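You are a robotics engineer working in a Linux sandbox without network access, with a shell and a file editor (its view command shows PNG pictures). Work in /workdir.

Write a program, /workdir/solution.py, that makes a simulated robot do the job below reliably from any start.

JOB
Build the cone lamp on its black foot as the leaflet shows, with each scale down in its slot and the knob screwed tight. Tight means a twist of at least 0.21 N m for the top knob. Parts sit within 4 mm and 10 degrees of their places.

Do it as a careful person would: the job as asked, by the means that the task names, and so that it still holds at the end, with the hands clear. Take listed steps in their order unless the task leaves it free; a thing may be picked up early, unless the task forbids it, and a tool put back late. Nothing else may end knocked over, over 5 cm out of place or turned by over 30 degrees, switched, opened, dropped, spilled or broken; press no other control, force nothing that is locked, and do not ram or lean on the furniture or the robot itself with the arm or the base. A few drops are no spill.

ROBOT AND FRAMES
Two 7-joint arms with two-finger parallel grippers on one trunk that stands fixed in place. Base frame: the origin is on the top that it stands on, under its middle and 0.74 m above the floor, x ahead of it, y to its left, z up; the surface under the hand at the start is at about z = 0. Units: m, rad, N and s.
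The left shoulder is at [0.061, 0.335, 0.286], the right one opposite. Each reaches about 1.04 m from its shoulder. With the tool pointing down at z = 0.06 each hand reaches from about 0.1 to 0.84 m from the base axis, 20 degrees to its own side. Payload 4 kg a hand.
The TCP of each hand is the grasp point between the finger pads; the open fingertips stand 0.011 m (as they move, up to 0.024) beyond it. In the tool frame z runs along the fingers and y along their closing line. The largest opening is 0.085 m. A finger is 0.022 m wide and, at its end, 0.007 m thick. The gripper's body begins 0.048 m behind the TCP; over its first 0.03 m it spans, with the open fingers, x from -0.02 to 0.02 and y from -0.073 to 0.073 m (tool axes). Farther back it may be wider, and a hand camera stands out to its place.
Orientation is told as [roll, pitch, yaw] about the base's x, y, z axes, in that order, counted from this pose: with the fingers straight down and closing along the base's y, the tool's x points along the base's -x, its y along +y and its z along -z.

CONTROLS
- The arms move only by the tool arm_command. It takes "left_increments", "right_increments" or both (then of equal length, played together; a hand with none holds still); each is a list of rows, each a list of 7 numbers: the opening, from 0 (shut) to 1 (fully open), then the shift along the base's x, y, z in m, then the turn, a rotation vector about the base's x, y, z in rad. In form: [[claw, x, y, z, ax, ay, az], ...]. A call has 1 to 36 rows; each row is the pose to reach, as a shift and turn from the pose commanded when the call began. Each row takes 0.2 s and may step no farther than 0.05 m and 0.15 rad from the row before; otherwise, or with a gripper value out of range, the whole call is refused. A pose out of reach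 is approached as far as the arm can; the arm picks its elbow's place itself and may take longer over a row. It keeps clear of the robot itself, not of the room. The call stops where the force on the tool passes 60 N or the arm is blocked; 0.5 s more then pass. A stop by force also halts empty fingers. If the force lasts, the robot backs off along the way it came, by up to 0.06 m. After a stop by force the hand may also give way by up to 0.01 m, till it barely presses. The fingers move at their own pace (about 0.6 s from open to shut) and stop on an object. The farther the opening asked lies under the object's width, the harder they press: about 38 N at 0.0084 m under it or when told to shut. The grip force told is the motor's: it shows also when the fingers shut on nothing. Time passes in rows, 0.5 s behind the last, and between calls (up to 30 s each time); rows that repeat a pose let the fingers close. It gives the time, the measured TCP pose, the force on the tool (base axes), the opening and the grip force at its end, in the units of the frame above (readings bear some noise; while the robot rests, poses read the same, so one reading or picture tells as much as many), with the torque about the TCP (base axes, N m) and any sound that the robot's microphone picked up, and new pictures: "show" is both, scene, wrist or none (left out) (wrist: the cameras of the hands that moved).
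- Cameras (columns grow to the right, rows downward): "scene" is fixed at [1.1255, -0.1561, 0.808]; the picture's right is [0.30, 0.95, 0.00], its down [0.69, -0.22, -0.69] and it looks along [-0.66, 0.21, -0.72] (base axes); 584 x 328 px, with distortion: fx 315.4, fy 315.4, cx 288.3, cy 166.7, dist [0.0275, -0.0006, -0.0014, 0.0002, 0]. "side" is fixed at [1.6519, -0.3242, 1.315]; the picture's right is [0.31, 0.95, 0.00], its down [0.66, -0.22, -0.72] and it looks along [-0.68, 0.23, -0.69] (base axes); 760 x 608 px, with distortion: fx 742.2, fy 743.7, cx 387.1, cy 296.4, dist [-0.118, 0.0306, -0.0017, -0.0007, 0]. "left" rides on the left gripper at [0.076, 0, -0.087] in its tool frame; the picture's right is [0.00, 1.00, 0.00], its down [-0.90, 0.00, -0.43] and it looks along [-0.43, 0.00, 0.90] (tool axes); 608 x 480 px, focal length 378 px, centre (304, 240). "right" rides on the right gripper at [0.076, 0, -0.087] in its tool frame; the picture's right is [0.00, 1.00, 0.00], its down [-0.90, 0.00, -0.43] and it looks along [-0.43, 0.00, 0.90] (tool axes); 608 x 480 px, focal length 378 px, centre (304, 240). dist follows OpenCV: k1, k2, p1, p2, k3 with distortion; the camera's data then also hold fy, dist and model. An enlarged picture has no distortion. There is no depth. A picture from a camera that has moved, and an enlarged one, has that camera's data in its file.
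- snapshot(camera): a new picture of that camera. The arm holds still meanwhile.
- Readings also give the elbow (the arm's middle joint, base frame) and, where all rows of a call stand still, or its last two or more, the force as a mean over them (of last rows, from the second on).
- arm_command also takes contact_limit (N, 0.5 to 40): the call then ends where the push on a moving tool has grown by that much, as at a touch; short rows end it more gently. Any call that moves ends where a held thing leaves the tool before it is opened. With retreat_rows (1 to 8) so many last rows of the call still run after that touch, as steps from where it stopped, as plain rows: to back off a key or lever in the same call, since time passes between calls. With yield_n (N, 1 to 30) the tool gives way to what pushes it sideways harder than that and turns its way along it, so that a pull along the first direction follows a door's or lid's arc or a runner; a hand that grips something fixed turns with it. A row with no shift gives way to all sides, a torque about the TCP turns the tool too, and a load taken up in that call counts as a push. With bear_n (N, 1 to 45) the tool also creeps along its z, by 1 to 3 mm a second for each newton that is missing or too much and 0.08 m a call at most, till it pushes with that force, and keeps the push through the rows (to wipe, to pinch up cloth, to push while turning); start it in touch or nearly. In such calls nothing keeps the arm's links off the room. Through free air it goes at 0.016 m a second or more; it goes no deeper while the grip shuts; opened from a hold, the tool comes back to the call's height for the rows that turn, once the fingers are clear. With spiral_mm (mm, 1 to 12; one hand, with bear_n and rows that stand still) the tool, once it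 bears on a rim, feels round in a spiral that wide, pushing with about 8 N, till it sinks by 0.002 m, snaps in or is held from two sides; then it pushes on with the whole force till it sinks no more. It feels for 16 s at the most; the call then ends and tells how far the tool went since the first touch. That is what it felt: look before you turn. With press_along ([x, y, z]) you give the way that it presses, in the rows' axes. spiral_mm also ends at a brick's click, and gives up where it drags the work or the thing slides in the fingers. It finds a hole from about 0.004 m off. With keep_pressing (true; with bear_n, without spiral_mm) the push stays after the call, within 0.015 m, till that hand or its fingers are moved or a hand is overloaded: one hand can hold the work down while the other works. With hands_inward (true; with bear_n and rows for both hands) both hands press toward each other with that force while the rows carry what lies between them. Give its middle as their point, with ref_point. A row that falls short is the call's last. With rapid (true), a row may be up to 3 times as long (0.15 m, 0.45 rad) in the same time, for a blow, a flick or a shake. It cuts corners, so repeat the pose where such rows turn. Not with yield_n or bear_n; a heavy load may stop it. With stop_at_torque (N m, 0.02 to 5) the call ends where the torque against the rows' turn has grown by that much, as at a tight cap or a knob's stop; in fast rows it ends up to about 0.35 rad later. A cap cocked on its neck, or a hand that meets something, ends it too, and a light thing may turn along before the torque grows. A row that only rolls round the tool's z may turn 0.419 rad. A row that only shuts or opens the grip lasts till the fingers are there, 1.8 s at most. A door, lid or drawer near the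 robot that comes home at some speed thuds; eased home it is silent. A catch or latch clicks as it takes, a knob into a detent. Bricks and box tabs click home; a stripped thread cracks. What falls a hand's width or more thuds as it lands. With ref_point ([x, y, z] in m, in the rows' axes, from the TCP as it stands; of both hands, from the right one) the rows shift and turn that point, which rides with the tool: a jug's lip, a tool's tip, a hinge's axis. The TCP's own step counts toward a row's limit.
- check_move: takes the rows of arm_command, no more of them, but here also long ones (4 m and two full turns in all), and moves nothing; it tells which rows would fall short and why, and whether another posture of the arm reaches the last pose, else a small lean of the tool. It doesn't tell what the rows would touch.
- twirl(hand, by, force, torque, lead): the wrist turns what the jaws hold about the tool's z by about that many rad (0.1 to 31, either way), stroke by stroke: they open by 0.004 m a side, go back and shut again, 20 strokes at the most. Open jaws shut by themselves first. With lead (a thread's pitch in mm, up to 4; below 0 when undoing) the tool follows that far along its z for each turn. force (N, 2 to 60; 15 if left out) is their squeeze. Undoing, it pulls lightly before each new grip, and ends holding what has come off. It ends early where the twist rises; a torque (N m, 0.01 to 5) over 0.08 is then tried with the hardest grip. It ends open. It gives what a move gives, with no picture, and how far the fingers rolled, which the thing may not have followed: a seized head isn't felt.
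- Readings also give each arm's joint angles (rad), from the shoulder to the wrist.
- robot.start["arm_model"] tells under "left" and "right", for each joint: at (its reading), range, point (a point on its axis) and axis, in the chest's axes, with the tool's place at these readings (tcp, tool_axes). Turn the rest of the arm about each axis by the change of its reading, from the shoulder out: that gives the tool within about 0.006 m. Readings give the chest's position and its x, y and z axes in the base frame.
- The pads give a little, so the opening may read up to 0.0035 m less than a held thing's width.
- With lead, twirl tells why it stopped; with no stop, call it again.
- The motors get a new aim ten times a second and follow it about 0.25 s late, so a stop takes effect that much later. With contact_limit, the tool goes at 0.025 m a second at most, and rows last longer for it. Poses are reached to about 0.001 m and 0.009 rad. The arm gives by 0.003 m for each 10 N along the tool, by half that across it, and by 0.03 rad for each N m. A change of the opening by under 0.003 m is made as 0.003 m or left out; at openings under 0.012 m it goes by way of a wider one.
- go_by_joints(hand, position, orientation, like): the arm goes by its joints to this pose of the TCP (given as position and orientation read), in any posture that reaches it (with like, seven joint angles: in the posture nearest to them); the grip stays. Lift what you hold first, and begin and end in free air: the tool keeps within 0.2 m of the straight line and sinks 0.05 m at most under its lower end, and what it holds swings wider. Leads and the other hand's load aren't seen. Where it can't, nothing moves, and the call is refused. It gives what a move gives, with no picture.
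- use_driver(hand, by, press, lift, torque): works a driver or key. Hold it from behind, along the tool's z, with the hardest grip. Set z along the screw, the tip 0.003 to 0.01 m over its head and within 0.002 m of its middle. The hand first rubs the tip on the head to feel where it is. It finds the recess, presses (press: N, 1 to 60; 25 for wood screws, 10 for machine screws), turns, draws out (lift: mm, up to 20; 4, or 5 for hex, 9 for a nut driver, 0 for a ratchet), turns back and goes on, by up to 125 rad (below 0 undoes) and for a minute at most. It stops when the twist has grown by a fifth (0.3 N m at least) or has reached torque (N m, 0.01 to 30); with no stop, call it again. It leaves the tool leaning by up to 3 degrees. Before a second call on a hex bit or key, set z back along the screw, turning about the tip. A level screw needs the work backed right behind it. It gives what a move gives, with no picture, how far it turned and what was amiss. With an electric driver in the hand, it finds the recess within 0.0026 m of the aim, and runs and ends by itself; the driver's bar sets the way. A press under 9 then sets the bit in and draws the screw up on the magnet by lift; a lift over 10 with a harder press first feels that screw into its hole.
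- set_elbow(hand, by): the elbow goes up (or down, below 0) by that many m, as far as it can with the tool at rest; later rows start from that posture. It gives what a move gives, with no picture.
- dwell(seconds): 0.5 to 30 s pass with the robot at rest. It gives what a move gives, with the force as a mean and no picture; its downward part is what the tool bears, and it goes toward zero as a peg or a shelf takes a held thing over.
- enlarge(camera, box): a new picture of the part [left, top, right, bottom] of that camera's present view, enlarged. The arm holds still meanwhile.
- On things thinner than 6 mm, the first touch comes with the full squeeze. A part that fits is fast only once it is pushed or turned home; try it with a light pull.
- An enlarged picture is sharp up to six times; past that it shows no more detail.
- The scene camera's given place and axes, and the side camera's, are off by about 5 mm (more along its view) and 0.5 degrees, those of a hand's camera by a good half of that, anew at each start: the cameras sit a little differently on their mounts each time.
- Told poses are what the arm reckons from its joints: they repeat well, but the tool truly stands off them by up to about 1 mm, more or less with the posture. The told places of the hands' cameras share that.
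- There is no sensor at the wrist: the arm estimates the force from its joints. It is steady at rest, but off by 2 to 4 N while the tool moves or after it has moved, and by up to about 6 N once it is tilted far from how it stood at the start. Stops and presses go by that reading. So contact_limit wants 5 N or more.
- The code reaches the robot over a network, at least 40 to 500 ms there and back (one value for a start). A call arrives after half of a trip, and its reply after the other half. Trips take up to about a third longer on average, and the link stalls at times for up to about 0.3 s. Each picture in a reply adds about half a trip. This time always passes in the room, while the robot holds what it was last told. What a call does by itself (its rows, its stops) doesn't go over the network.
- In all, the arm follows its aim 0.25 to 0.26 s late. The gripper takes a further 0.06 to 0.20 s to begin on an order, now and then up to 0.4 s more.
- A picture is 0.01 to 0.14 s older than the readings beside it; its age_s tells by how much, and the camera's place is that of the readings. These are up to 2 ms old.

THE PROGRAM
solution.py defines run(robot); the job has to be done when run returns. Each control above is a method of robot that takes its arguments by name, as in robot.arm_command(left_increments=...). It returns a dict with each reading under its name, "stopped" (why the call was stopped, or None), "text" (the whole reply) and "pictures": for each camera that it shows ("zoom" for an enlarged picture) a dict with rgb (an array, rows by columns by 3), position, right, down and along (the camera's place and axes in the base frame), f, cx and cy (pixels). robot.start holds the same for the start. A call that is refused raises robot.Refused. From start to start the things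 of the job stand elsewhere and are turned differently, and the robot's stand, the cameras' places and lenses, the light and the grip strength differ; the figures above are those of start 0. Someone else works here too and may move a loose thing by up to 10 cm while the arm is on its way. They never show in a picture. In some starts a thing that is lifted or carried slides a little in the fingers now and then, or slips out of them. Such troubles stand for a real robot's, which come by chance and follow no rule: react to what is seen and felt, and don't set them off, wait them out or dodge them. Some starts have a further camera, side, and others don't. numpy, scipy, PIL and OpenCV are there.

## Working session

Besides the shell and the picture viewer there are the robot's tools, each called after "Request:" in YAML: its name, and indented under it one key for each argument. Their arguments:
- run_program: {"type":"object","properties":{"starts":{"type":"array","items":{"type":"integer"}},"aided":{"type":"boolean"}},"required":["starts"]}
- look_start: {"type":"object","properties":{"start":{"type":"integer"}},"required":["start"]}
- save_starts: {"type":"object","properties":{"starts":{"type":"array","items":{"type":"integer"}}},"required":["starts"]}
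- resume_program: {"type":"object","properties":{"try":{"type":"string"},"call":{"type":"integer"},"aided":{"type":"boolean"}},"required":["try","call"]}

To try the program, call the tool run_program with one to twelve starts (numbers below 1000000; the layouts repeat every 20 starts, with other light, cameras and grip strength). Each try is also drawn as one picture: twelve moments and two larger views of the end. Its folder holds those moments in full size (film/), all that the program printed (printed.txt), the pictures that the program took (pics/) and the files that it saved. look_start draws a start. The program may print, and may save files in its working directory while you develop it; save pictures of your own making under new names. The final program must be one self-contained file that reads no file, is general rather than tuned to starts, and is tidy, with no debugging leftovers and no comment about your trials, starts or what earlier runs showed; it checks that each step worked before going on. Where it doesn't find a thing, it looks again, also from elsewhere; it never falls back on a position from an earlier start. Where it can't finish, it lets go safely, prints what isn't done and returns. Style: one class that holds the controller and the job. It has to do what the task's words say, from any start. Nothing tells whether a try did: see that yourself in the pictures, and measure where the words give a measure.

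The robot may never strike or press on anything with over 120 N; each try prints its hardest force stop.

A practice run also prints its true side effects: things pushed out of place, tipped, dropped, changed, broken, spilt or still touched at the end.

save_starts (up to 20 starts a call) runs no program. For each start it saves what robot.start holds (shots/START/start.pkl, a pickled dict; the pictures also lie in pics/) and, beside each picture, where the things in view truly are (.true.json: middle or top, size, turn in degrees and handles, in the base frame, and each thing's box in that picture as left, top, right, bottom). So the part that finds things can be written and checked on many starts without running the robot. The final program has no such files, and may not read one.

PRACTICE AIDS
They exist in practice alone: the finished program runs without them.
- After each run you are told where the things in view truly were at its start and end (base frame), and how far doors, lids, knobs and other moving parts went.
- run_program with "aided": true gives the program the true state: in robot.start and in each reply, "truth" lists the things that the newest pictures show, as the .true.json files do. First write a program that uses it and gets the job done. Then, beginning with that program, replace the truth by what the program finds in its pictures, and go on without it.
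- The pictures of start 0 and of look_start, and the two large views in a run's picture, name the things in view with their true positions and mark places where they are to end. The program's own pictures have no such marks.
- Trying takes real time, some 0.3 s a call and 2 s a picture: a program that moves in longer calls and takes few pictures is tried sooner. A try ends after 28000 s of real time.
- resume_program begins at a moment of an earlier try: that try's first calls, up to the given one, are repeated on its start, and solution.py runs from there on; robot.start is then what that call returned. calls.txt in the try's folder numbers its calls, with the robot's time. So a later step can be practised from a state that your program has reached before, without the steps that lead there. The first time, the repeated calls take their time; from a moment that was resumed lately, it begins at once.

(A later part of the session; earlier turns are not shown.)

```bash
cd /workdir && cat src/e_job.py | sed -n 1,520p
```

```text
# ---------------------------------------------------------------- the controller and the job

WIDEST, PLAY, SAFE_HEIGHT = 85 * MM, 11 * MM, 0.25
OVERVIEWS = [(0, 0.33, 0.22, 170), (0, 0.56, 0.05, 140), (1, 0.66, -0.16, -170)]
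SECOND_VIEWS = [(1, 0.47, -0.15, -135), (0, 0.42, 0.12, 135), (0, 0.62, 0.2, 180), (1, 0.68, 0.0, -150)]
POST_VIEWS = [(135, -25, 0.52), (50, -25, 0.42), (135, -30, 0.39), (215, -30, 0.39), (270, -15, 0.39)]
MISSES = [(0, 0), (0, 0), (1.3, 0), (-1.3, 0), (0, 1.3), (0, -1.3)]
TOO_COSTLY, TWIST = 40, 0.35
RESTING = (0.01, 0.01, 0.005, 0.07, 0.07, 0.2)
DESCENT = pose(z=np.arange(6) * 0.025)[:, None]


def is_scale(part):
    return any(part.shape is kind for kind in SCALES)


class Lamp:
    """The controller and the job. A step that fails raises RuntimeError."""

    def __init__(self, robot):
        self.robot, self.readings, self.troubles = robot, dict(robot.start), (RuntimeError, ValueError, robot.Refused)
        self.hands = [Record(name=name, side=side, shoulder=np.array([0.0605, side * 0.3354, 0.2857]),
                             mount=pose(), opening=WIDEST, load=None, hold=None, grips=None)
                      for name, side in zip(HANDS, (1, -1))]
        for hand in self.hands:
            hand.aim, hand.trust = self.tcp(hand), 1
        self.things, self.kit, self.chance, self.misgrips = [], pose(), np.random.default_rng(0), []

    # ------------------------------------------------------------ moving

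    def call(self, control, **arguments):
        reply = getattr(self.robot, control)(**arguments)
        self.readings.update(reply)
        for hand in self.hands:
            if hand.load:
                hand.load.T = self.tcp(hand) @ hand.hold
        return reply

    def tcp(self, hand):
        T = pose(*self.readings[f"{hand.name}_position"])
        T[:3, :3] = Rotation.from_euler("xyz", self.readings[f"{hand.name}_orientation"]).as_matrix()
        return T @ tool()

    def width(self, hand):
        return self.readings[f"{hand.name}_opening"]

    def joints(self, hand):
        return self.readings[f"{hand.name}_joint angles"]

    def move(self, hand, poses, **options):
        """Plays poses and tells whether they ran to their end.

        Rows count from the commanded pose, which no reading tells: it is tracked here, and drawn
        toward the readings after moves through free air.
        """
        poses = np.concatenate([line(a, b, 0.041, 0.125) for a, b in zip([hand.aim, *poses], poses)])
        for chunk in np.array_split(poses, len(poses) // (37 if options else 17) + 1):
            turns = Rotation.from_matrix(chunk[:, :3, :3] @ hand.aim[:3, :3].T).as_rotvec()
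            rows = np.c_[np.full(len(chunk), hand.opening / WIDEST), chunk[:, :3, 3] - hand.aim[:3, 3], turns]
            reply = self.call("arm_command", **{f"{hand.name}_increments": rows.tolist()}, **options)
            miss = twist(inv(chunk[-1]) @ self.tcp(hand))
            if hand.load and ("left the tool" in (reply["stopped"] or "")
                              or self.width(hand) < hand.grips.width - 6 * MM):
                self.lose(hand)
            if reply["stopped"] or "bear_n" in options or norm(miss[:3]) > 8 * MM:
                hand.aim, hand.trust = self.tcp(hand), 1
                return False
            hand.trust = min(hand.trust + (not options), 8)
            hand.aim = chunk[-1] @ pose(*(miss * (not options) / hand.trust))
        return True

    def lose(self, hand):
        """Notes that the load has slipped out, and where it has most likely come to rest."""
        part, hand.load, hand.aim, hand.trust = hand.load, None, self.tcp(hand), 1
        below = [T for T in self.perches(part) if norm((T - part.T)[:2, 3]) < 0.02]
        part.T = below[0] if below else pose(z=MAT_TOP - carry(part.T, part.shape.cloud)[:, 2].min()) @ part.T
        part.seen = False
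        self.set_fingers(hand, hand.grips.width + PLAY)
        raise RuntimeError(f"the {part.shape.name} slipped out of the fingers")

    def feel(self, hand, goal, limit=8, step=4 * MM):
        """Goes straight to a pose unless something is touched on the way."""
        start, trust, way = hand.aim, hand.trust, goal[:3, 3] - hand.aim[:3, 3]
        arrived = self.move(hand, line(start, goal, step, 0.03), contact_limit=limit)
        if not arrived and "row's line" in (self.readings["stopped"] or ""):
            part = (hand.aim[:3, 3] - start[:3, 3]) @ way / max(way @ way, 1e-9)
            hand.aim, hand.trust = between(start, goal, part), trust
        return arrived

    def glide(self, hand, goal):
        """Goes slowly and straight to a pose nearby."""
        if not self.move(hand, line(hand.aim, goal, 0.012, 0.05)):
            raise RuntimeError(f"the {hand.name} hand was stopped on its way")

    def set_fingers(self, hand, opening):
        hand.opening, aim, trust = float(np.clip(opening, 0, WIDEST)), hand.aim, hand.trust
        if self.move(hand, np.array([aim, aim])):
            hand.aim, hand.trust = aim, trust

    def travel(self, hand, goal, opening=None):
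        """Goes to a pose through free air, once the other hand is out of the way."""
        for other in self.hands:
            if other is not hand or abs(self.joints(hand)[2]) > (1.2 if hand.load else 0.8):
                self.park(other)
        self.go(hand, goal, opening)

    def park(self, hand):
        """Takes a hand out of the way; an arm whose elbow has swung aside goes there by its joints."""
        position, yaw = [0.42, hand.side * 0.42, 0.4], hand.side * 170 * DEG
        if norm(position - hand.aim[:3, 3]) > 0.03 and abs(self.joints(hand)[2]) < 0.8:
            self.go(hand, pose(*position) @ tool(yaw))
        if abs(self.joints(hand)[2]) > 0.4:
            balls, tree = self.balls(hand, hand.opening), self.obstacles(hand.load)
            self.move(hand, self.risen(hand, hand.aim, balls, tree, 0.36)[None])
            with contextlib.suppress(self.robot.Refused):
                self.call("go_by_joints", hand=hand.name, position=position, orientation=[0, 0, yaw], like=ELBOW_UP)
                hand.aim, hand.trust = self.tcp(hand), 1
            if norm(position - hand.aim[:3, 3]) > 0.03:
                self.go(hand, pose(*position) @ tool(yaw))

    def go(self, hand, goal, opening=None):
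        """Goes to a pose: straight if it is near, else over everything, and by feel where the way is tight."""
        start, tree = hand.aim, self.obstacles(hand.load)
        opening = hand.opening if opening is None else opening
        balls = [self.balls(hand, width) for width in (hand.opening, opening)]
        direct = np.concatenate([[start], line(start, goal, 0.015, 0.06)])
        efforts = self.effort(hand, direct, np.vstack(balls), tree)
        if len(direct) < 9 and efforts.max() <= min(efforts[[0, -1]].max(), 4) + 0.5:
            legs = [(direct[1:], opening)]
        else:
            first, last = (self.risen(hand, T, b, tree) for T, b in zip((start, goal), balls))
            legs = [(line(start, first, 0.03), hand.opening), (sweep(hand.shoulder, first, last), opening),
                    (line(last, goal, 0.02), opening)]
        for poses, hand.opening in legs:
            tight = self.effort(hand, poses, self.balls(hand, hand.opening), tree).max() > 10
            if not self.move(hand, poses, **({"contact_limit": 20} if tight else {})):
                raise RuntimeError(f"the {hand.name} hand was stopped on its way")

    def risen(self, hand, T, balls, tree, height=SAFE_HEIGHT):
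        """The pose over T in which the hand and its load pass over everything."""
        outward = unit(np.r_[T[:2, 3] - hand.shoulder[:2], 0])
        choices = []
        for angle, shift in itertools.product((0, 10, -10, 20, 30, 40), (0, -0.05, 0.05)):
            top = pose(*(T[:3, 3] + shift * outward), *(np.cross(outward, (0, 0, 1)) * angle * DEG))
            top[:3, :3] = top[:3, :3] @ T[:3, :3]
            top[2, 3] += max(height - (carry(top, balls[:, :3])[:, 2] - balls[:, 3]).min(), 0)
            efforts = self.effort(hand, line(T, top, 0.015, 0.06), balls, tree)
            choices.append((np.minimum(efforts, 100).sum() / 3 + abs(angle) / 20 + abs(shift) * 10, top))
        return min(choices, key=lambda choice: choice[0])[1]

    # ------------------------------------------------------------ room

    def floor(self, points):
        on_mat = (np.abs(carry(inv(self.kit), points)[..., :2]) < (0.42, 0.172)).all(-1)
        return MAT_TOP * on_mat

    def obstacles(self, without=None, scene=None):
        clouds = [carry(thing.T, thing.shape.cloud) for thing in scene or self.things if thing is not without]
        return cKDTree(np.concatenate([np.zeros((1, 3)), *clouds]), balanced_tree=False, compact_nodes=False)

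    @staticmethod
    def balls(hand, opening):
        if not hand.load:
            return hand_balls(opening)
        points = carry(hand.hold, thinned(hand.load.shape.cloud, 8 * MM))
        return np.vstack([hand_balls(hand.grips.width), np.c_[points, np.tile([0, 6 * MM], (len(points), 1))]])

    def effort(self, hand, tools, balls, tree):
        """For each tool pose, a cost for straining the arm and for coming close to things."""
        cost = strain(hand.shoulder, tools)
        tools = tools[np.isfinite(cost)]
        centres = np.concatenate([carry(tools, balls[:, :3]), arm_points(hand.shoulder, tools)], 1)
        balls = np.vstack([balls, ARM_BALLS])
        gaps = centres[..., 2] - self.floor(centres)
        for size in np.unique(balls[:, 3] + balls[:, 4]):
            alike = balls[:, 3] + balls[:, 4] == size
            gaps[:, alike] = np.minimum(gaps[:, alike], tree.query(centres[:, alike], distance_upper_bound=size)[0])
        cost[np.isfinite(cost)] += crowding(gaps - balls[:, 3], balls[:, 4])
        return cost

    def doubt(self, tools):
        """For each tool pose, a cost for being like those that have just been tried in vain."""
        return sum(3 * (length(twist(inv(T) @ tools) / np.repeat([0.04, 0.5], 3)) < 1) for T in self.misgrips)

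    def plans(self, part, goals, rise, grips=None, scene=None):
        """For each goal, the cheapest way to take a part and bring it down there from rise above."""
        grips = grips or part.shape.grips
        grasps, balls = part.T @ grips.tools, hand_balls(grips.width + PLAY)
        everything, others, there = self.obstacles(None, scene), self.obstacles(part, scene), self.obstacles(part)
        lifts = [(0, 0, 0.045)]
        if not part.seat:
            lifts += [-0.075 * unit(grasps[:, :3, 2] * (1, 1, 0)) + (0, 0, 0.012),
                      0.06 * unit((0, 0, 0.2) - grasps[:, :3, 2]), 0.055 * unit(part.T[:3, 2] + (0, 0, 1.2))]
        lifts = [np.broadcast_to(lift, (len(grasps), 3)) for lift in lifts]
        stages = [(k / 9, 0) for k in range(10)] + [(1, k * 0.01) for k in range(1, 7)]
        ways = np.array([[k * lift + (0, 0, up) for k, up in stages] for lift in lifts])
        load = carry(part.T, thinned(part.shape.cloud, 8 * MM))
        gaps = others.query(load + ways[:, 2:, :, None], distance_upper_bound=5 * MM)[0].min((1, 3))
        scraping = np.where(gaps < 2.5 * MM, 20, gaps < 5 * MM) * (not part.seat) + np.sign(range(len(lifts)))[:, None]
        best = [Record(cost=np.inf) for _ in goals]
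        for hand in self.hands:
            taking = self.effort(hand, pose(*np.moveaxis(ways[:, :10:3], -1, 0)) @ grasps, balls, everything).max(1)
            taking += scraping + self.doubt(grasps) + grips.costs + 0.1 * np.abs(posture(hand.shoulder, grasps)[:, 0])
            fit = np.argsort(taking.min(0))[:50]
            tools = pose(z=np.array([0, 0.5, 1]) * rise)[:, None, None] @ goals[:, None] @ grips.tools[fit]
            totals = self.effort(hand, tools, balls, there).max(0) + taking.min(0)[fit]
            totals += 0.1 * np.abs(posture(hand.shoulder, tools[0])[..., 3:] - (0, 1.2, 0)).sum(-1)
            for k, row in enumerate(totals):
                grip = fit[row.argmin()]
                if row.min() < best[k].cost:
                    best[k] = Record(cost=row.min(), hand=hand, grips=grips, grip=grips.tools[grip], index=k,
                                     lift=lifts[taking[:, grip].argmin()][grip])
        return best

    def plan(self, *arguments, **options):
        return min(self.plans(*arguments, **options), key=lambda plan: plan.cost)

    def crowd(self, part, over=-1):
        """All but a part as seen from above, with the shade to come, as far as it stands over a height."""
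        points = self.obstacles(part, [*self.things, Record(shape=SHADE, T=self.foot.T)]).data[::3]
        return cKDTree(points[points[:, 2] > over, :2])

    def free_places(self, part):
        """Two sets of poses on the mat, well away from everything: upright ones, and ones tilted as the part lay."""
        spots, holders = self.kit @ spread(x=(0.22, 0.02), y=(0.12, 0.02)), [h for h in self.hands if h.load is part]
        far = np.min([length(spots[:, :2, 3] - hand.shoulder[:2]) for hand in holders or self.hands], 0)
        worth = np.minimum(self.crowd(part).query(spots[:, :2, 3])[0], 0.12) - 0.5 * np.maximum(far - 0.58, 0)
        upright = (spots[np.argsort(-worth)[:3], None] @ pose(z=MAT_TOP, rz=np.arange(12) * 30 * DEG)).reshape(-1, 4, 4)
        tilt = pose(0, 0, 0, *twist(part.origin if holders else part.T)[3:])
        return upright, upright @ pose(z=-carry(tilt, part.shape.cloud)[:, 2].min()) @ tilt

    def drags(self, part):
        """Ways to slide a part over the mat toward open space, hooked by a slot or pushed with the shut fingertips."""
        others, everything, crowd, balls = self.obstacles(part), self.obstacles(), self.crowd(part, 0.04), hand_balls(0)
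        load = carry(part.T, thinned(part.shape.cloud, 8 * MM))
        middle, holes = load.mean(0), carry(part.T, part.slots.reshape(-1, 4, 4)[:, :3, 3])
        for yaw, hand, hooked in itertools.product(np.arange(24) * 15 * DEG, self.hands, {False, len(holes) > 0}):
            ways = np.outer(np.arange(13) * 0.02, pose(rz=yaw)[:3, 0])
            shifts = ways if hooked else ways[[0, *range(12)]]
            scraping = others.query(load + shifts[:, None], distance_upper_bound=0.01)[0].min(1) < 4 * MM
            barred = scraping & shifts.any(1) | (self.floor(middle + shifts + ways[[0, 2], None]) == 0).any(0)
            cramped = np.maximum(0.1 - crowd.query((middle + shifts)[:, :2])[0], 0)
            tools = hooks(holes[(holes - holes.mean(0)) @ ways[1] > -1e-9], yaw) if hooked else pushers(load, yaw)
            ends = np.array([tools, pose(z=0.02) @ tools if hooked else tools @ pose(z=-0.05)])
            entry = np.concatenate([np.linspace(*ends, 3), DESCENT[1:] @ ends[1]])
            entering = self.effort(hand, entry, balls, others if hooked else everything).max(0) + self.doubt(tools)
            fit = np.argsort(entering)[:30]
            along = pose(*ways.T)[:, None] @ entry[:None if hooked else 1, None, fit]
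< truncated lines 251-262 >
...all of it, or enlarged round some things."""
        if things:
            eye = Record(T=self.tcp(hand) @ CAMERA @ hand.mount, f=378.0, centre=np.array([304, 240]))
            pixels = project(eye, np.concatenate([carry(thing.T, thing.shape.cloud) for thing in things]))
            border = margin * resolution(eye, things[0].T)
            low = np.clip(pixels.min(0) - border, 0, (508, 400))
            high = np.clip(pixels.max(0) + border, low + (100, 80), (608, 480))
            picture = self.call("enlarge", camera=hand.name, box=[int(v) for v in (*low, *high)])["pictures"]["zoom"]
        else:
            picture = self.call("snapshot", camera=hand.name)["pictures"][hand.name]
        told = pose(*picture["position"])
        told[:3, :3] = Rotation.from_matrix(np.c_[picture["right"], picture["down"], picture["along"]]).as_matrix()
        return Record(rgb=picture["rgb"], hand=hand, told=told, T=told @ hand.mount, f=picture["f"], slopes={},
                      centre=np.array([picture["cx"], picture["cy"]]) - 0.5,
                      root=cv2.GaussianBlur(np.sqrt(picture["rgb"].astype(np.float32) + 8), (0, 0), 0.8),
                      fingers=carry(self.tcp(hand), finger_faces(self.width(hand))))

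    def station(self, hand, x, y, z, yaw, tilt=-25):
        """Puts a hand's camera at a place; with this tilt it looks straight down."""
        T = tool(yaw * DEG, tilt * DEG)
        self.travel(hand, pose(*((x, y, z) - (T @ CAMERA)[:3, 3])) @ T, WIDEST)

    def overviews(self, stations):
        views = []
        for index, x, y, yaw in stations:
            self.station(self.hands[index], x, y, 0.52, yaw)
            views.append(self.look(self.hands[index]))
        return views

    def screens(self, *without):
        return faces_of(self.others(*without))

    def others(self, *without):
        return [thing for thing in self.things if not any(thing is w for w in without)]

    def add(self, shape, T, seat=None):
        slots = np.array(getattr(shape, "slots", []))
        self.things.append(Record(shape=shape, T=T, seat=seat, seen=True, origin=T, slots=slots))
        return self.things[-1]

    def seated_on(self, base):
        return [thing for thing in self.things if thing.seat is base]

    def shift(self, base, change):
        """Notes that a thing has moved, and all that sits on it."""
        base.T = change @ base.T
        for thing in self.seated_on(base):
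            self.shift(thing, change)

    def calibrate(self, hand):
        """Looks down the post from several sides, to find it and how the camera sits on the hand."""
        views = []
        for yaw, tilt, height in POST_VIEWS:
            self.station(hand, *self.foot.T[:2, 3], height, hand.side * yaw, tilt)
            views.append(self.look(hand, self.foot))
        post, unknowns = self.foot.T, np.zeros(10)
        for reach, turn in ((0.012, 30 * DEG), (0.002, 0)):
            sightings = []
            for view, (shape, height, step) in itertools.product(views, ((FOOT_RIM, 0.0245, 1.5 * MM),
                                                                         (POST_TIP, HEX_TOP, 0.4 * MM))):
                view.T, tip = view.told @ hand.mount, shape is POST_TIP
                guesses = post @ spread(x=(reach, step), y=(reach, step), rz=(turn * tip, 10 * DEG))
                fit = locate(shape, post, [view], guesses, (0.01, 0.01, 0.01, 1e-4, 1e-4, 0.1 if tip else 1e-4), step)
                if fit.share > 0.4:
                    sightings.append(Record(seen=inv(view.T) @ fit.T @ pose(z=height), told=view.told, height=height,
                                            tip=tip, yaw=heading(inv(self.foot.T) @ fit.T)))
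            if min(sum(s.tip == tip for s in sightings) for tip in (True, False)) < 3:
                raise RuntimeError("the post doesn't show clearly")
            unknowns[9] = np.angle(sum(np.exp(6j * s.yaw) for s in sightings if s.tip)) / 6
            unknowns = least_squares(self.post_errors, unknowns, x_scale=1e-3, loss="soft_l1", args=(sightings,)).x
            hand.mount, post = pose(*unknowns[:6]), self.foot.T @ pose(*unknowns[6:9], rz=unknowns[9])
        self.foot.T = pose(*post[:2, 3], rz=heading(post))

    def post_errors(self, unknowns, sightings):
        mount, post = pose(*unknowns[:6]), self.foot.T @ pose(*unknowns[6:9], rz=unknowns[9])
        errors = [*(unknowns[:3] / (4 * MM)), *(unknowns[3:6] / 0.007), unknowns[8] / (0.3 * MM)]
        for s in sightings:
            due = inv(s.told @ mount) @ post @ pose(z=s.height)
            a, b = due[:3, 3], s.seen[:3, 3]
            errors += [*((unit(a) - unit(b)) * norm(a) / (0.2 * MM)),
                       wrap(6 * heading(inv(s.seen) @ due)) / 0.024 if s.tip else (norm(a) - norm(b)) / (0.5 * MM)]
        return errors

    def find(self, shape, views, level, give):
        """Searches the views for a shape, and new ones from elsewhere if they don't show it."""
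        for stations in ([], SECOND_VIEWS[:2], SECOND_VIEWS[2:]):
            views += self.overviews(stations)
            fit = detect(shape, views, level, give, self.screens())
            if merit(fit) > (0.52 if hasattr(shape, "grips") else 0.4):
                break
        if merit(fit) < 0.4:
            raise RuntimeError(f"the {shape.name} was not found")
        return fit.T

    def survey(self):
        """Finds the foot, the racks with their scales, and the loose parts."""
        self.things = []
        for hand in self.hands:
            self.park(hand)
        views = self.overviews(OVERVIEWS)
        rim = self.find(FOOT_RIM, views, MAT_TOP, (0.01, 0.01, 1e-3, 1e-4, 1e-4, 1e-4))
        self.foot = self.add(FOOT, pose(*rim[:2, 3]))
        for hand in self.hands[::-1]:
            self.calibrate(hand)
            self.station(hand, *self.foot.T[:2, 3], 0.52, hand.side * 135)
            views.append(self.look(hand))
        for view in views:
            view.T = view.told @ view.hand.mount
        self.racks, self.scales, give = [], [], (0.01, 0.01, 1e-3, 0.003, 0.003, 0.1)
        for shape, kind in zip(RACKS, SCALES):
            T = self.find(shape, views, RACK_TOP, give)
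            T = max((refine(shape, T @ pose(y=y), views, give, 4 * MM, self.screens()) for y in (0, -0.1, 0.1)),
                    key=merit).T
            self.racks.append(self.add(shape.board, pose(*T[:2, 3], RACK_TOP, rz=heading(T))))
            self.scales.append([self.add(kind, self.racks[-1].T @ slot, self.racks[-1]) for slot in shape.slots])
        along = unit(self.racks[0].T[:3, 3] - self.racks[1].T[:3, 3])
        self.kit = pose(*(self.racks[0].T[:2, 3] + self.racks[1].T[:2, 3]) / 2, rz=np.arctan2(along[1], along[0]))
        for fixture in (LEAFLET, PEG):
            self.add(fixture, self.kit)
        *self.rings, self.sleeve, self.knob = (self.add(shape, self.find(shape, views, MAT_TOP / 2, RESTING))
                                               for shape in (*RINGS, SLEEVE, KNOB))

    def inspect(self, hand, part):
        """Looks closely at a part, and tells whether it is about where it should be."""
        views, screens = [self.look(hand, part)], self.screens(part)
        if part.seat:
            fit = locate(part.shape, part.T, views, part.T @ spread(x=(4 * MM, MM), y=(4 * MM, MM)),
                         (0.003, 0.003, 0.0007, 0.02, 0.04, 0.03), MM, screens)
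        else:
            guesses = spread(x=(6 * MM, 1.5 * MM), y=(6 * MM, 1.5 * MM), z=(6 * MM, 3 * MM)) @ part.T
            fit = locate(part.shape, part.T, views, guesses, RESTING, 1.5 * MM, screens)
        if merit(fit) < 0.35:
            return False
        part.T = fit.T
        self.measure_turn(part, views[0])
        if part.seat and hasattr(part.seat.shape, "kind") and lean(fit.T) < 2 * DEG:
            slot = inv(part.seat.T) @ fit.T
            part.seat.slots[self.slot_of(part)] = pose(*slot[:2, 3], rz=heading(slot))
        return True

    def measure_turn(self, part, view):
        """Finds by a ring's slots whether it has turned about its own axis."""
        if len(part.slots):
            give, screens = (0.002, 0.002, 0.001, 0.01, 0.01, 0.02), self.screens(part)
            kept = refine(part.shape, part.T, [view], give, MM, screens)
            turned = locate(part.shape, part.T, [view], part.T @ spread(rz=(np.pi / len(part.slots), 0.02)), give,
                            1.5 * MM, screens)
            if turned.share > kept.share + 0.06:
                part.T = turned.T

    @staticmethod
    def slot_of(scale):
        return length((scale.seat.T @ scale.seat.slots - scale.T)[:, :3, 3]).argmin()

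    def look_down(self, thing, height):
        """A whole picture from over a thing, taken with a free hand."""
        hand = min(self.hands, key=lambda hand: bool(hand.load) + norm(thing.T[:2, 3] - hand.shoulder[:2]))
        x, y = thing.T[:2, 3] - hand.shoulder[:2]
        spot = hand.shoulder[:2] + unit(np.array([x, y])) * np.clip(np.hypot(x, y), 0.33, 0.65)
        self.station(hand, *spot, height, np.arctan2(-y, -x) / DEG)
        return self.look(hand)

    def look_round(self, point, *things):
        """Pictures of a point from four sides, as slanted as a hand can reach: whole, or enlarged round some things."""
        views, tree = [], self.obstacles()
        tilt, aside, distance = np.array(list(itertools.product((10, 0, -10, -20), (0.2, -0.2, 0.6), (0.4, 0.32)))).T
        for yaw in heading(self.kit) + np.arange(4) * np.pi / 2:
            eyes = tool(yaw + aside, tilt * DEG) @ CAMERA
            eyes[:, :3, 3] = point - distance[:, None] * eyes[:, :3, 2]
            tools, liking = eyes @ inv(CAMERA), tilt / 8 - 3 * np.abs(aside) + 10 * distance
            costs = np.array([self.effort(hand, tools, hand_balls(WIDEST), tree) - liking for hand in self.hands])
            index, best = np.unravel_index(costs.argmin(), costs.shape)
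            if costs.min() < TOO_COSTLY:
                self.travel(self.hands[index], tools[best], WIDEST)
                views.append(self.look(self.hands[index], *things, margin=0.05))
        return views

    def perches(self, part):
        """Where a falling part may be caught: where it came from, in a home nearby, or on the tip of the post."""
        homes = sorted((base.T @ place for base, place in self.homes(part)), key=lambda T: norm((T - part.T)[:2, 3]))
        if is_scale(part):
            return [part.origin, *homes[:2]]
        return [part.origin, homes[0], pose(z=HEX_TOP - carry(homes[0], part.shape.cloud)[:, 2].min()) @ homes[0]]

    def glimpses(self, part):
        """Fits of a part that may lie any way, the likeliest first, from ever more pictures."""
        views, screens, perches = [self.look_down(part, 0.42)], self.screens(part), [part.T, *self.perches(part)]
        for reach, stations in ((0, []), (0.06, []), (0.06, []), (0.12, OVERVIEWS), (0.2, SECOND_VIEWS)):
            views += self.overviews(stations)
            fits = tumbled(part.shape, views, perches, reach, self.others(part), self.chance) if reach else []
            fits += [refine(part.shape, T, views, RESTING, 4 * MM, screens) for T in perches]
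            yield sorted([*fits, detect(part.shape, views, MAT_TOP / 2, RESTING, screens)], key=weight, reverse=True)
            if not reach:
                views += self.look_round(np.r_[part.T[:2, 3], max(part.T[2, 3], 0.12) / 2])

    def proof(self, part, T):
        """How well close looks from several sides bear out a part's pose, and the pose that they give."""
        views = self.look_round(carry(T, part.shape.cloud).mean(0), Record(shape=part.shape, T=T))
        T = refine(part.shape, T, views, np.repeat([5 * MM, 0.1], 3), 7 * MM, self.screens(part)).T
        guesses = spread(x=(3 * MM, MM), y=(3 * MM, MM), z=(3 * MM, 1.5 * MM)) @ T
        fits = [locate(part.shape, T, [view], guesses, np.repeat([2 * MM, 0.05], 3), MM, self.screens(part))
                for view in views]
        shares, counts = np.array([(0.2, 25), *((fit.share, fit.count) for fit in fits)]).T
        return np.exp(np.average(np.log(shares + 0.05), weights=counts)) - 0.05, T

    def search(self, part):
        """Finds a part that is not where it was; one that has fallen into a home sits there."""
        if part.seat and self.follow(part.seat):
            return
        part.seat, part.seen, tried = None, False, []
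        for fits in self.glimpses(part):
            fresh = (fit for fit in fits if weight(fit) > 0.27 and all(differ(part.shape, fit.T, T) for _, T in tried))
            for fit in itertools.islice(fresh, 2):
                worth, T = self.proof(part, fit.T)
                tried.append((worth + weight(fit), fit.T))
                if tried[-1][0] > 0.85:
                    return self.found(part, T)
        worth, T = max(tried, key=lambda trial: trial[0], default=(0, None))
        if worth < 0.62:
            raise RuntimeError(f"the {part.shape.name} was not found")
        self.found(part, T)

    def found(self, part, T):
        part.T, part.seen = T, True
        for base, place in self.homes(part):
            aside = pose(*np.clip((T - base.T @ place)[:2, 3], -0.012, 0.012) * (base is self.foot))
            if self.sits(T, aside @ base.T @ place):
                self.shift(base, aside)
                part.T, part.seat = base.T @ place, base
                return

    @staticmethod
    def sits(T, place, distance=3 * MM, angle=6 * DEG):
        error = twist(inv(place) @ T)
        return norm(error[:3]) < distance and norm(error[3:]) < angle

    def follow(self, stand):
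        """Finds the foot or a rack anew, with all that sits on it, and tells whether it has moved."""
        while stand.seat:
            stand = stand.seat
        members = [stand, *self.seated_on(stand)]
        members += [scale for member in members[1:] for scale in self.seated_on(member)]
        whole = join(*(moved(inv(stand.T) @ member.T, member.shape) for member in members), name=stand.shape.name)
        guesses = stand.T @ spread(x=(0.11, 5 * MM), y=(0.11, 5 * MM), rz=(0.5, 0.05))
        fit = locate(whole, stand.T, [self.look_down(stand, 0.52)], guesses, (0.01, 0.01, 1e-4, 1e-4, 1e-4, 0.05),
                     4 * MM, self.screens(*members))
        if merit(fit) < 0.35:
            raise RuntimeError(f"the {stand.shape.name} was not found")
        change = inv(stand.T) @ fit.T
        self.shift(stand, fit.T @ inv(stand.T))
        return norm(change[:2, 3]) + 0.1 * abs(heading(change)) > 3 * MM

    def check_lamp(self, hand, *things, turn=0.0):
        """Finds the lamp's axis by its topmost part, and that part's yaw if it may have turned."""
        top = [self.foot, *self.seated_on(self.foot)][-1]
        view, scales = self.look(hand, top, *things, margin=8 * MM), self.seated_on(top)
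        if hasattr(top.shape, "slots"):
            heads = (moved(top.slots[self.slot_of(scale)], HEAD) for scale in scales)
            shape = join(top.shape, *heads, name=top.shape.name)
```

```bash
cd /workdir && sed -n 248,264p src/e_job.py; echo ......; sed -n 520,780p src/e_job.py
```

```text
            entering = self.effort(hand, entry, balls, others if hooked else everything).max(0) + self.doubt(tools)
            fit = np.argsort(entering)[:30]
            along = pose(*ways.T)[:, None] @ entry[:None if hooked else 1, None, fit]
            sliding = self.effort(hand, along, balls, others)
            efforts = np.maximum.accumulate(np.maximum(sliding[0], entering[fit]) + 100 * barred[:, None])
            costs = 4 * np.maximum(efforts, sliding.max(0))
            costs += (not hooked) * (3 - np.cos(4 * (heading(tools[fit]) - yaw)))
            costs += (200 * cramped + 10 * length(ways) + 100 * (length(shifts) < 0.03))[:, None]
            far, k = np.unravel_index(costs.argmin(), costs.shape)
            yield Record(cost=costs.min(), hand=hand, hooked=hooked, ends=ends[:, fit[k]], way=ways[far])

    # ------------------------------------------------------------ looking

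    def look(self, hand, *things, margin=12 * MM):
        """A picture from a hand's camera: all of it, or enlarged round some things."""
        if things:
            eye = Record(T=self.tcp(hand) @ CAMERA @ hand.mount, f=378.0, centre=np.array([304, 240]))
......
            shape = join(top.shape, *heads, name=top.shape.name)
        else:
            tip = moved(inv(top.T) @ self.foot.T, POST_TIP)
            shape = join(FOOT_RIM if top is self.foot else top.shape, tip, name=top.shape.name)
        guesses = top.T @ spread(x=(3 * MM, MM), y=(3 * MM, MM), rz=(turn, 0.02))
        fit = locate(shape, top.T, [view], guesses, (0.002, 0.002, 0.0004, 0.002, 0.002, turn / 2 + 0.004), MM,
                     self.screens(top))
        if merit(fit) < 0.18:
            return None
        self.shift(self.foot, pose(*(fit.T - top.T)[:2, 3]))
        self.shift(top, pose(*fit.T[:3, 3], rz=heading(fit.T)) @ inv(top.T) if top.seat else pose())
        return view

    def measure_hold(self, hand, view):
        """Finds how the load sits in the fingers now."""
        part, tcp = hand.load, self.tcp(hand)
        pads = pose(z=fingertip(hand.grips.width) - 6 * MM)
        shape, T, screens = moved(inv(pads) @ hand.hold, part.shape), tcp @ pads, self.screens(part)
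        fit = kept = refine(shape, T, [view], (0.0005, 0.0007, 0.0005, 0.01, 0.02, 0.01), 1.5 * MM, screens)
        sunk = np.concatenate([pose(z=z * MM) @ T @ spread(x=(6 * MM, MM), z=(6 * MM, 2 * MM), ry=(0.06, 0.03))
                               for z in (0, -8, -16)])
        for swing in sorted(np.arange(-7, 8) * 0.15, key=abs):
            if abs(swing) < 0.35 or merit(fit) < 0.35:
                slid = locate(shape, T @ pose(ry=swing), [view], sunk @ pose(ry=swing),
                              (0.003, 0.001, 0.003, 0.02, 0.1, 0.02), MM, screens)
                fit = slid if merit(slid) > max(merit(fit), merit(kept) + 0.1) else fit
        if merit(fit) < 0.3:
            raise RuntimeError(f"the {part.shape.name} doesn't show in the fingers")
        part.T = fit.T @ inv(pads) @ hand.hold
        self.measure_turn(part, view)
        hand.hold = inv(tcp) @ part.T

    # ------------------------------------------------------------ handling

    def take(self, part, goals, rise, grips=None):
        """Picks a part up in a way that suits one of the goals, and gives that plan."""
        plan = self.seize(part, goals, rise, grips)
        self.feel(plan.hand, pose(*(0.27 * plan.lift)) @ plan.hand.aim, 30)
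        self.glide(plan.hand, pose(*plan.lift) @ part.origin @ plan.grip)
        return plan

    def seize(self, part, goals, rise, grips):
        for looks in range(6):
            plan = self.plan(part, goals, rise, grips)
            if plan.cost > TOO_COSTLY:
                if not looks:
                    self.search(part)
                raise RuntimeError(f"there is no way to bring the {part.shape.name} to its place")
            hand, lift, expected = plan.hand, pose(*plan.lift), part.T
            self.travel(hand, lift @ part.T @ plan.grip, plan.grips.width + PLAY)
            if not self.inspect(hand, part):
                self.search(part)
            elif self.sits(part.T, expected, 8 * MM, 9 * DEG) and self.grasp(hand, part, plan.grips, plan.grip, lift):
                return plan
        raise RuntimeError(f"the {part.shape.name} could not be taken")

    def grasp(self, hand, part, grips, grip, lift):
        """Goes in and shuts the fingers; draws back if the part is not between them."""
        goal = part.T @ grip
        self.glide(hand, lift @ goal)
        self.feel(hand, goal)
        if norm(self.tcp(hand)[:3, 3] - goal[:3, 3]) < 4 * MM:
            self.set_fingers(hand, grips.width - 10 * MM)
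            if -4.5 * MM < self.width(hand) - grips.width < 2 * MM:
                hand.load, hand.hold, hand.grips = part, inv(self.tcp(hand)) @ part.T, grips
                part.origin, part.seat = part.T, None
                self.misgrips.clear()
                return True
        self.misgrips.append(goal)
        self.set_fingers(hand, grips.width + PLAY)
        self.glide(hand, lift @ goal)
        return False

    def release(self, hand, seat):
        """Eases off, lets go and draws back."""
        self.feel(hand, pose(z=self.tcp(hand)[2, 3] - hand.aim[2, 3]) @ hand.aim, 30)
        hand.load.seat, hand.load = seat, None
        self.set_fingers(hand, hand.grips.width + PLAY)
        self.feel(hand, pose(z=15 * MM) @ hand.aim, 15)
        self.glide(hand, pose(z=0.035) @ hand.aim)

    def lower(self, hand, goal, entry):
        """Brings the load down through a mouth that it meets at entry above its goal.

        Where it binds, the hand follows the way it is pushed aside. Tells whether it is home.
        """
        final, height = goal @ inv(hand.hold), entry
        self.glide(hand, pose(z=entry + 3 * MM) @ final)
        for depth, step in ((entry - 7 * MM, 1.5 * MM), (3 * MM, 4 * MM), (-2.5 * MM, 1.5 * MM)):
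            stalls = 0
            while height > depth + 1.5 * MM:
                self.feel(hand, pose(z=depth) @ final, 9, step)
                before, height = height, hand.load.T[2, 3] - goal[2, 3]
                if height < max(depth, 0.5 * MM) + 1.8 * MM:
                    break
                stalls += height > before - 0.5 * MM
                if stalls > 2 or height > entry - 0.5 * MM:
                    return False
                final = pose(*(self.tcp(hand) - hand.aim)[:2, 3]) @ final
        return True

    def hover(self, hand, base, place, rise):
        """Holds the load over its place, with both freshly measured, and gives that place's pose."""
        for _ in range(3):
            over = pose(z=rise) @ base.T @ place @ inv(hand.hold)
            if base is self.foot:
                back, side = -unit(over[:3, 0] * (1, 1, 0)), over[:3, 1]
                over = min((pose(*(0.08 * (back + k * side))) @ over for k in (1, -1)),
                           key=lambda T: strain(hand.shoulder, T))
            self.travel(hand, over)
            if base.seat or base is self.foot:
                view = self.check_lamp(hand, hand.load)
            else:
                view = self.look(hand, hand.load)
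            if view:
                self.measure_hold(hand, self.look(hand, hand.load) if base is self.foot else view)
                tools = pose(z=np.array([0, rise])) @ base.T @ place @ inv(hand.hold)
                if self.effort(hand, tools, hand_balls(hand.grips.width), self.obstacles(hand.load)).max() > TOO_COSTLY:
                    raise RuntimeError(f"the {hand.load.shape.name} has slid too far in the fingers")
                self.glide(hand, tools[1])
                return base.T @ place
            self.follow(base)
        raise RuntimeError("the lamp doesn't show clearly")

    def put(self, hand, base, place, entry, rise):
        """Fits the load to a place on a thing and lets go; after a miss it looks again and aims aside."""
        part = hand.load
        for aside in MISSES:
            goal = self.hover(hand, base, place, rise)
            if self.lower(hand, pose(*(goal[:3, :2] @ aside * MM)) @ goal, entry):
                self.release(hand, base)
                part.T = pose(z=part.T[2, 3] - goal[2, 3]) @ goal
                return
            self.feel(hand, pose(z=goal[2, 3] + rise - part.T[2, 3]) @ hand.aim, 30)
        raise RuntimeError(f"the {part.shape.name} doesn't go in")

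    def ease(self, hand, goals):
        """For each goal, the cost of bringing the load down there as it is held, and of letting go."""
        tools = DESCENT @ goals @ inv(hand.hold)
        return self.effort(hand, tools, hand_balls(hand.grips.width + PLAY), self.obstacles(hand.load)).max(0)

    def set_down(self, hand):
        """Sets the load down on a free piece of the mat, upright if the hand can."""
        places = np.concatenate(self.free_places(hand.load))
        costs = self.ease(hand, places) + 15 * (lean(places) > 1e-3)
        if costs.min() > TOO_COSTLY:
            return self.lay_down(hand)
        goal = places[costs.argmin()]
        self.travel(hand, pose(z=0.03) @ goal @ inv(hand.hold))
        self.measure_hold(hand, self.look(hand, hand.load))
        self.glide(hand, pose(z=0.012) @ goal @ inv(hand.hold))
        self.feel(hand, pose(z=-3 * MM) @ goal @ inv(hand.hold), 7, 1.5 * MM)
        self.release(hand, None)

    def lay_down(self, hand):
        """Lowers the load on to a free piece of the mat however it is held, and lets go."""
        part = hand.load
        overs = pose(*(self.free_places(part)[0][::12] - part.T)[:, :2, 3].T) @ hand.aim
        overs[:, 2, 3] += MAT_TOP + 0.03 - carry(part.T, part.shape.cloud)[:, 2].min()
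        overs = (pose(z=np.arange(6) * 0.03)[:, None] @ overs).reshape(-1, 4, 4)
        over = overs[np.argmin(self.ease(hand, overs @ hand.hold) + 100 * overs[:, 2, 3])]
        self.travel(hand, over)
        self.feel(hand, pose(z=-0.06) @ over)
        part.seen = False
        self.release(hand, None)

    def vacant(self, base):
        return np.delete(base.slots, [self.slot_of(scale) for scale in self.seated_on(base)], axis=0)

    def vacancies(self, *bases):
        return [(base, slot) for base in bases for slot in self.vacant(base)]

    def homes(self, part):
        """The vacant places for a part, each with the thing that has it; a scale may also go into any rack."""
        if not is_scale(part):
            return [(self.foot, place) for place in self.places(part)]
        rings = [ring for ring, kind in zip(self.rings, SCALES) if kind is part.shape and ring.seat]
        return self.vacancies(*self.racks, *rings)

    def places(self, part):
        """The poses on the foot in which a part rests on what is there already, or the knob on its thread."""
        if part is self.knob:
            return pose(z=THREAD_TOP, rz=np.arange(32) * 11.25 * DEG)
        height = FOOT_TOP + sum(below.shape.height for below in self.seated_on(self.foot) if below is not part)
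        if part is self.sleeve:
            places = pose(z=height, rz=np.arange(32) * 11.25 * DEG)
            return np.concatenate([places, places @ pose(z=SLEEVE.height, rx=np.pi)])
        places = pose(z=height, rz=np.arange(30, 390, 60) * DEG)
        if part.shape.fold == 3:  # the leaflet has one small scale pointing to its reader's right
            return places[np.cos(3 * heading(inv(self.kit) @ self.foot.T @ places)) < 0.1]
        return places

    def stow(self, hand):
        """Frees a hand: a scale goes into a vacant slot, in a rack if it can, and anything else on to the table."""
        if not is_scale(hand.load):
            return self.set_down(hand)
        homes = self.homes(hand.load)
        costs = self.ease(hand, np.array([base.T @ slot for base, slot in homes]))
        if costs.min() > TOO_COSTLY:
            return self.lay_down(hand)
        self.put(hand, *homes[np.argmin(costs + [8 * bool(base.seat) for base, _ in homes])], TAB, 0.02)

    def set_aside(self, part):
        """Brings a part toward a free piece of the mat: by carrying it there, from hand to hand, or by sliding it."""
        for places in self.free_places(part):
            cost = self.plan(part, places, 0.03).cost
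            if cost < TOO_COSTLY:
                break
        if cost > TOO_COSTLY and self.makeshift(part):
            self.set_down(self.hand_over(part))
        elif cost < 10 or not (self.drag(part) or cost > TOO_COSTLY and self.uncover(part)):
            self.set_down(self.take(part, places, 0.03).hand)

    def uncover(self, part):
        """Moves the scale that hangs nearest to a part to a rack's slot far off, and tells whether that can be done."""
        def distance(T):
            return norm((T @ pose(x=0.03) - part.T)[:2, 3])

        near = [scale for rack in self.racks for scale in self.seated_on(rack) if distance(scale.T) < 0.13]
        homes = [(rack, slot) for rack, slot in self.vacancies(*self.racks) if distance(rack.T @ slot) > 0.15]
        if not (near and homes):
            return False
        scale = min(near, key=lambda scale: distance(scale.T))
        self.move_up(scale, homes, scale.T)
        return True

    def drag(self, part):
        """Slides a part to where it is easier to take, and tells whether there is such a way."""
        best, before = min(self.drags(part), key=lambda choice: choice.cost), part.T
        if best.cost > TOO_COSTLY:
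            return False
        hand, part.seen = best.hand, False
        self.misgrips.append(best.ends[0])
        self.travel(hand, best.ends[1], 0)
        if not best.hooked or self.inspect(hand, part):
            start, clear = pose(*(part.T - before)[:2, 3]) @ best.ends
            self.glide(hand, clear)
            touched = not self.feel(hand, pose(z=-0.01 * best.hooked) @ start, 7 if best.hooked else 12, 2 * MM)
            if touched == best.hooked:
                start = pose(z=-1.5 * MM * best.hooked) @ hand.aim
                self.glide(hand, start)
                self.feel(hand, pose(*best.way) @ start, 14)
                slid = pose(*(hand.aim - start)[:2, 3])
                part.T, clear = slid @ part.T, slid @ clear if best.hooked else clear
                self.glide(hand, clear if best.hooked else start)
            self.glide(hand, clear)
        return True

    def makeshift(self, part):
        """The kind of makeshift by which a part is best taken, if any, with room for the other hand in its costs."""
        plans = [Record(cost=TOO_COSTLY, grips=None)]
        for kind in getattr(part.shape, "makeshifts", []):
            grips = part.shape.passing_grips
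            room = np.min([clash(kind.tools, kind.width + PLAY, T, grips.width + PLAY) for T in grips.tools], 0)
            kind = Record(tools=kind.tools, width=kind.width, costs=kind.costs + room)
            plans.append(self.plan(part, part.T[None], 0.03, kind))
        return min(plans, key=lambda plan: plan.cost).grips

    def meeting(self, giver, taker):
        """The giver's pose and the taker's grip with which the load passes best from hand to hand."""
        grips, tree = giver.load.shape.passing_grips, self.obstacles(giver.load)
```

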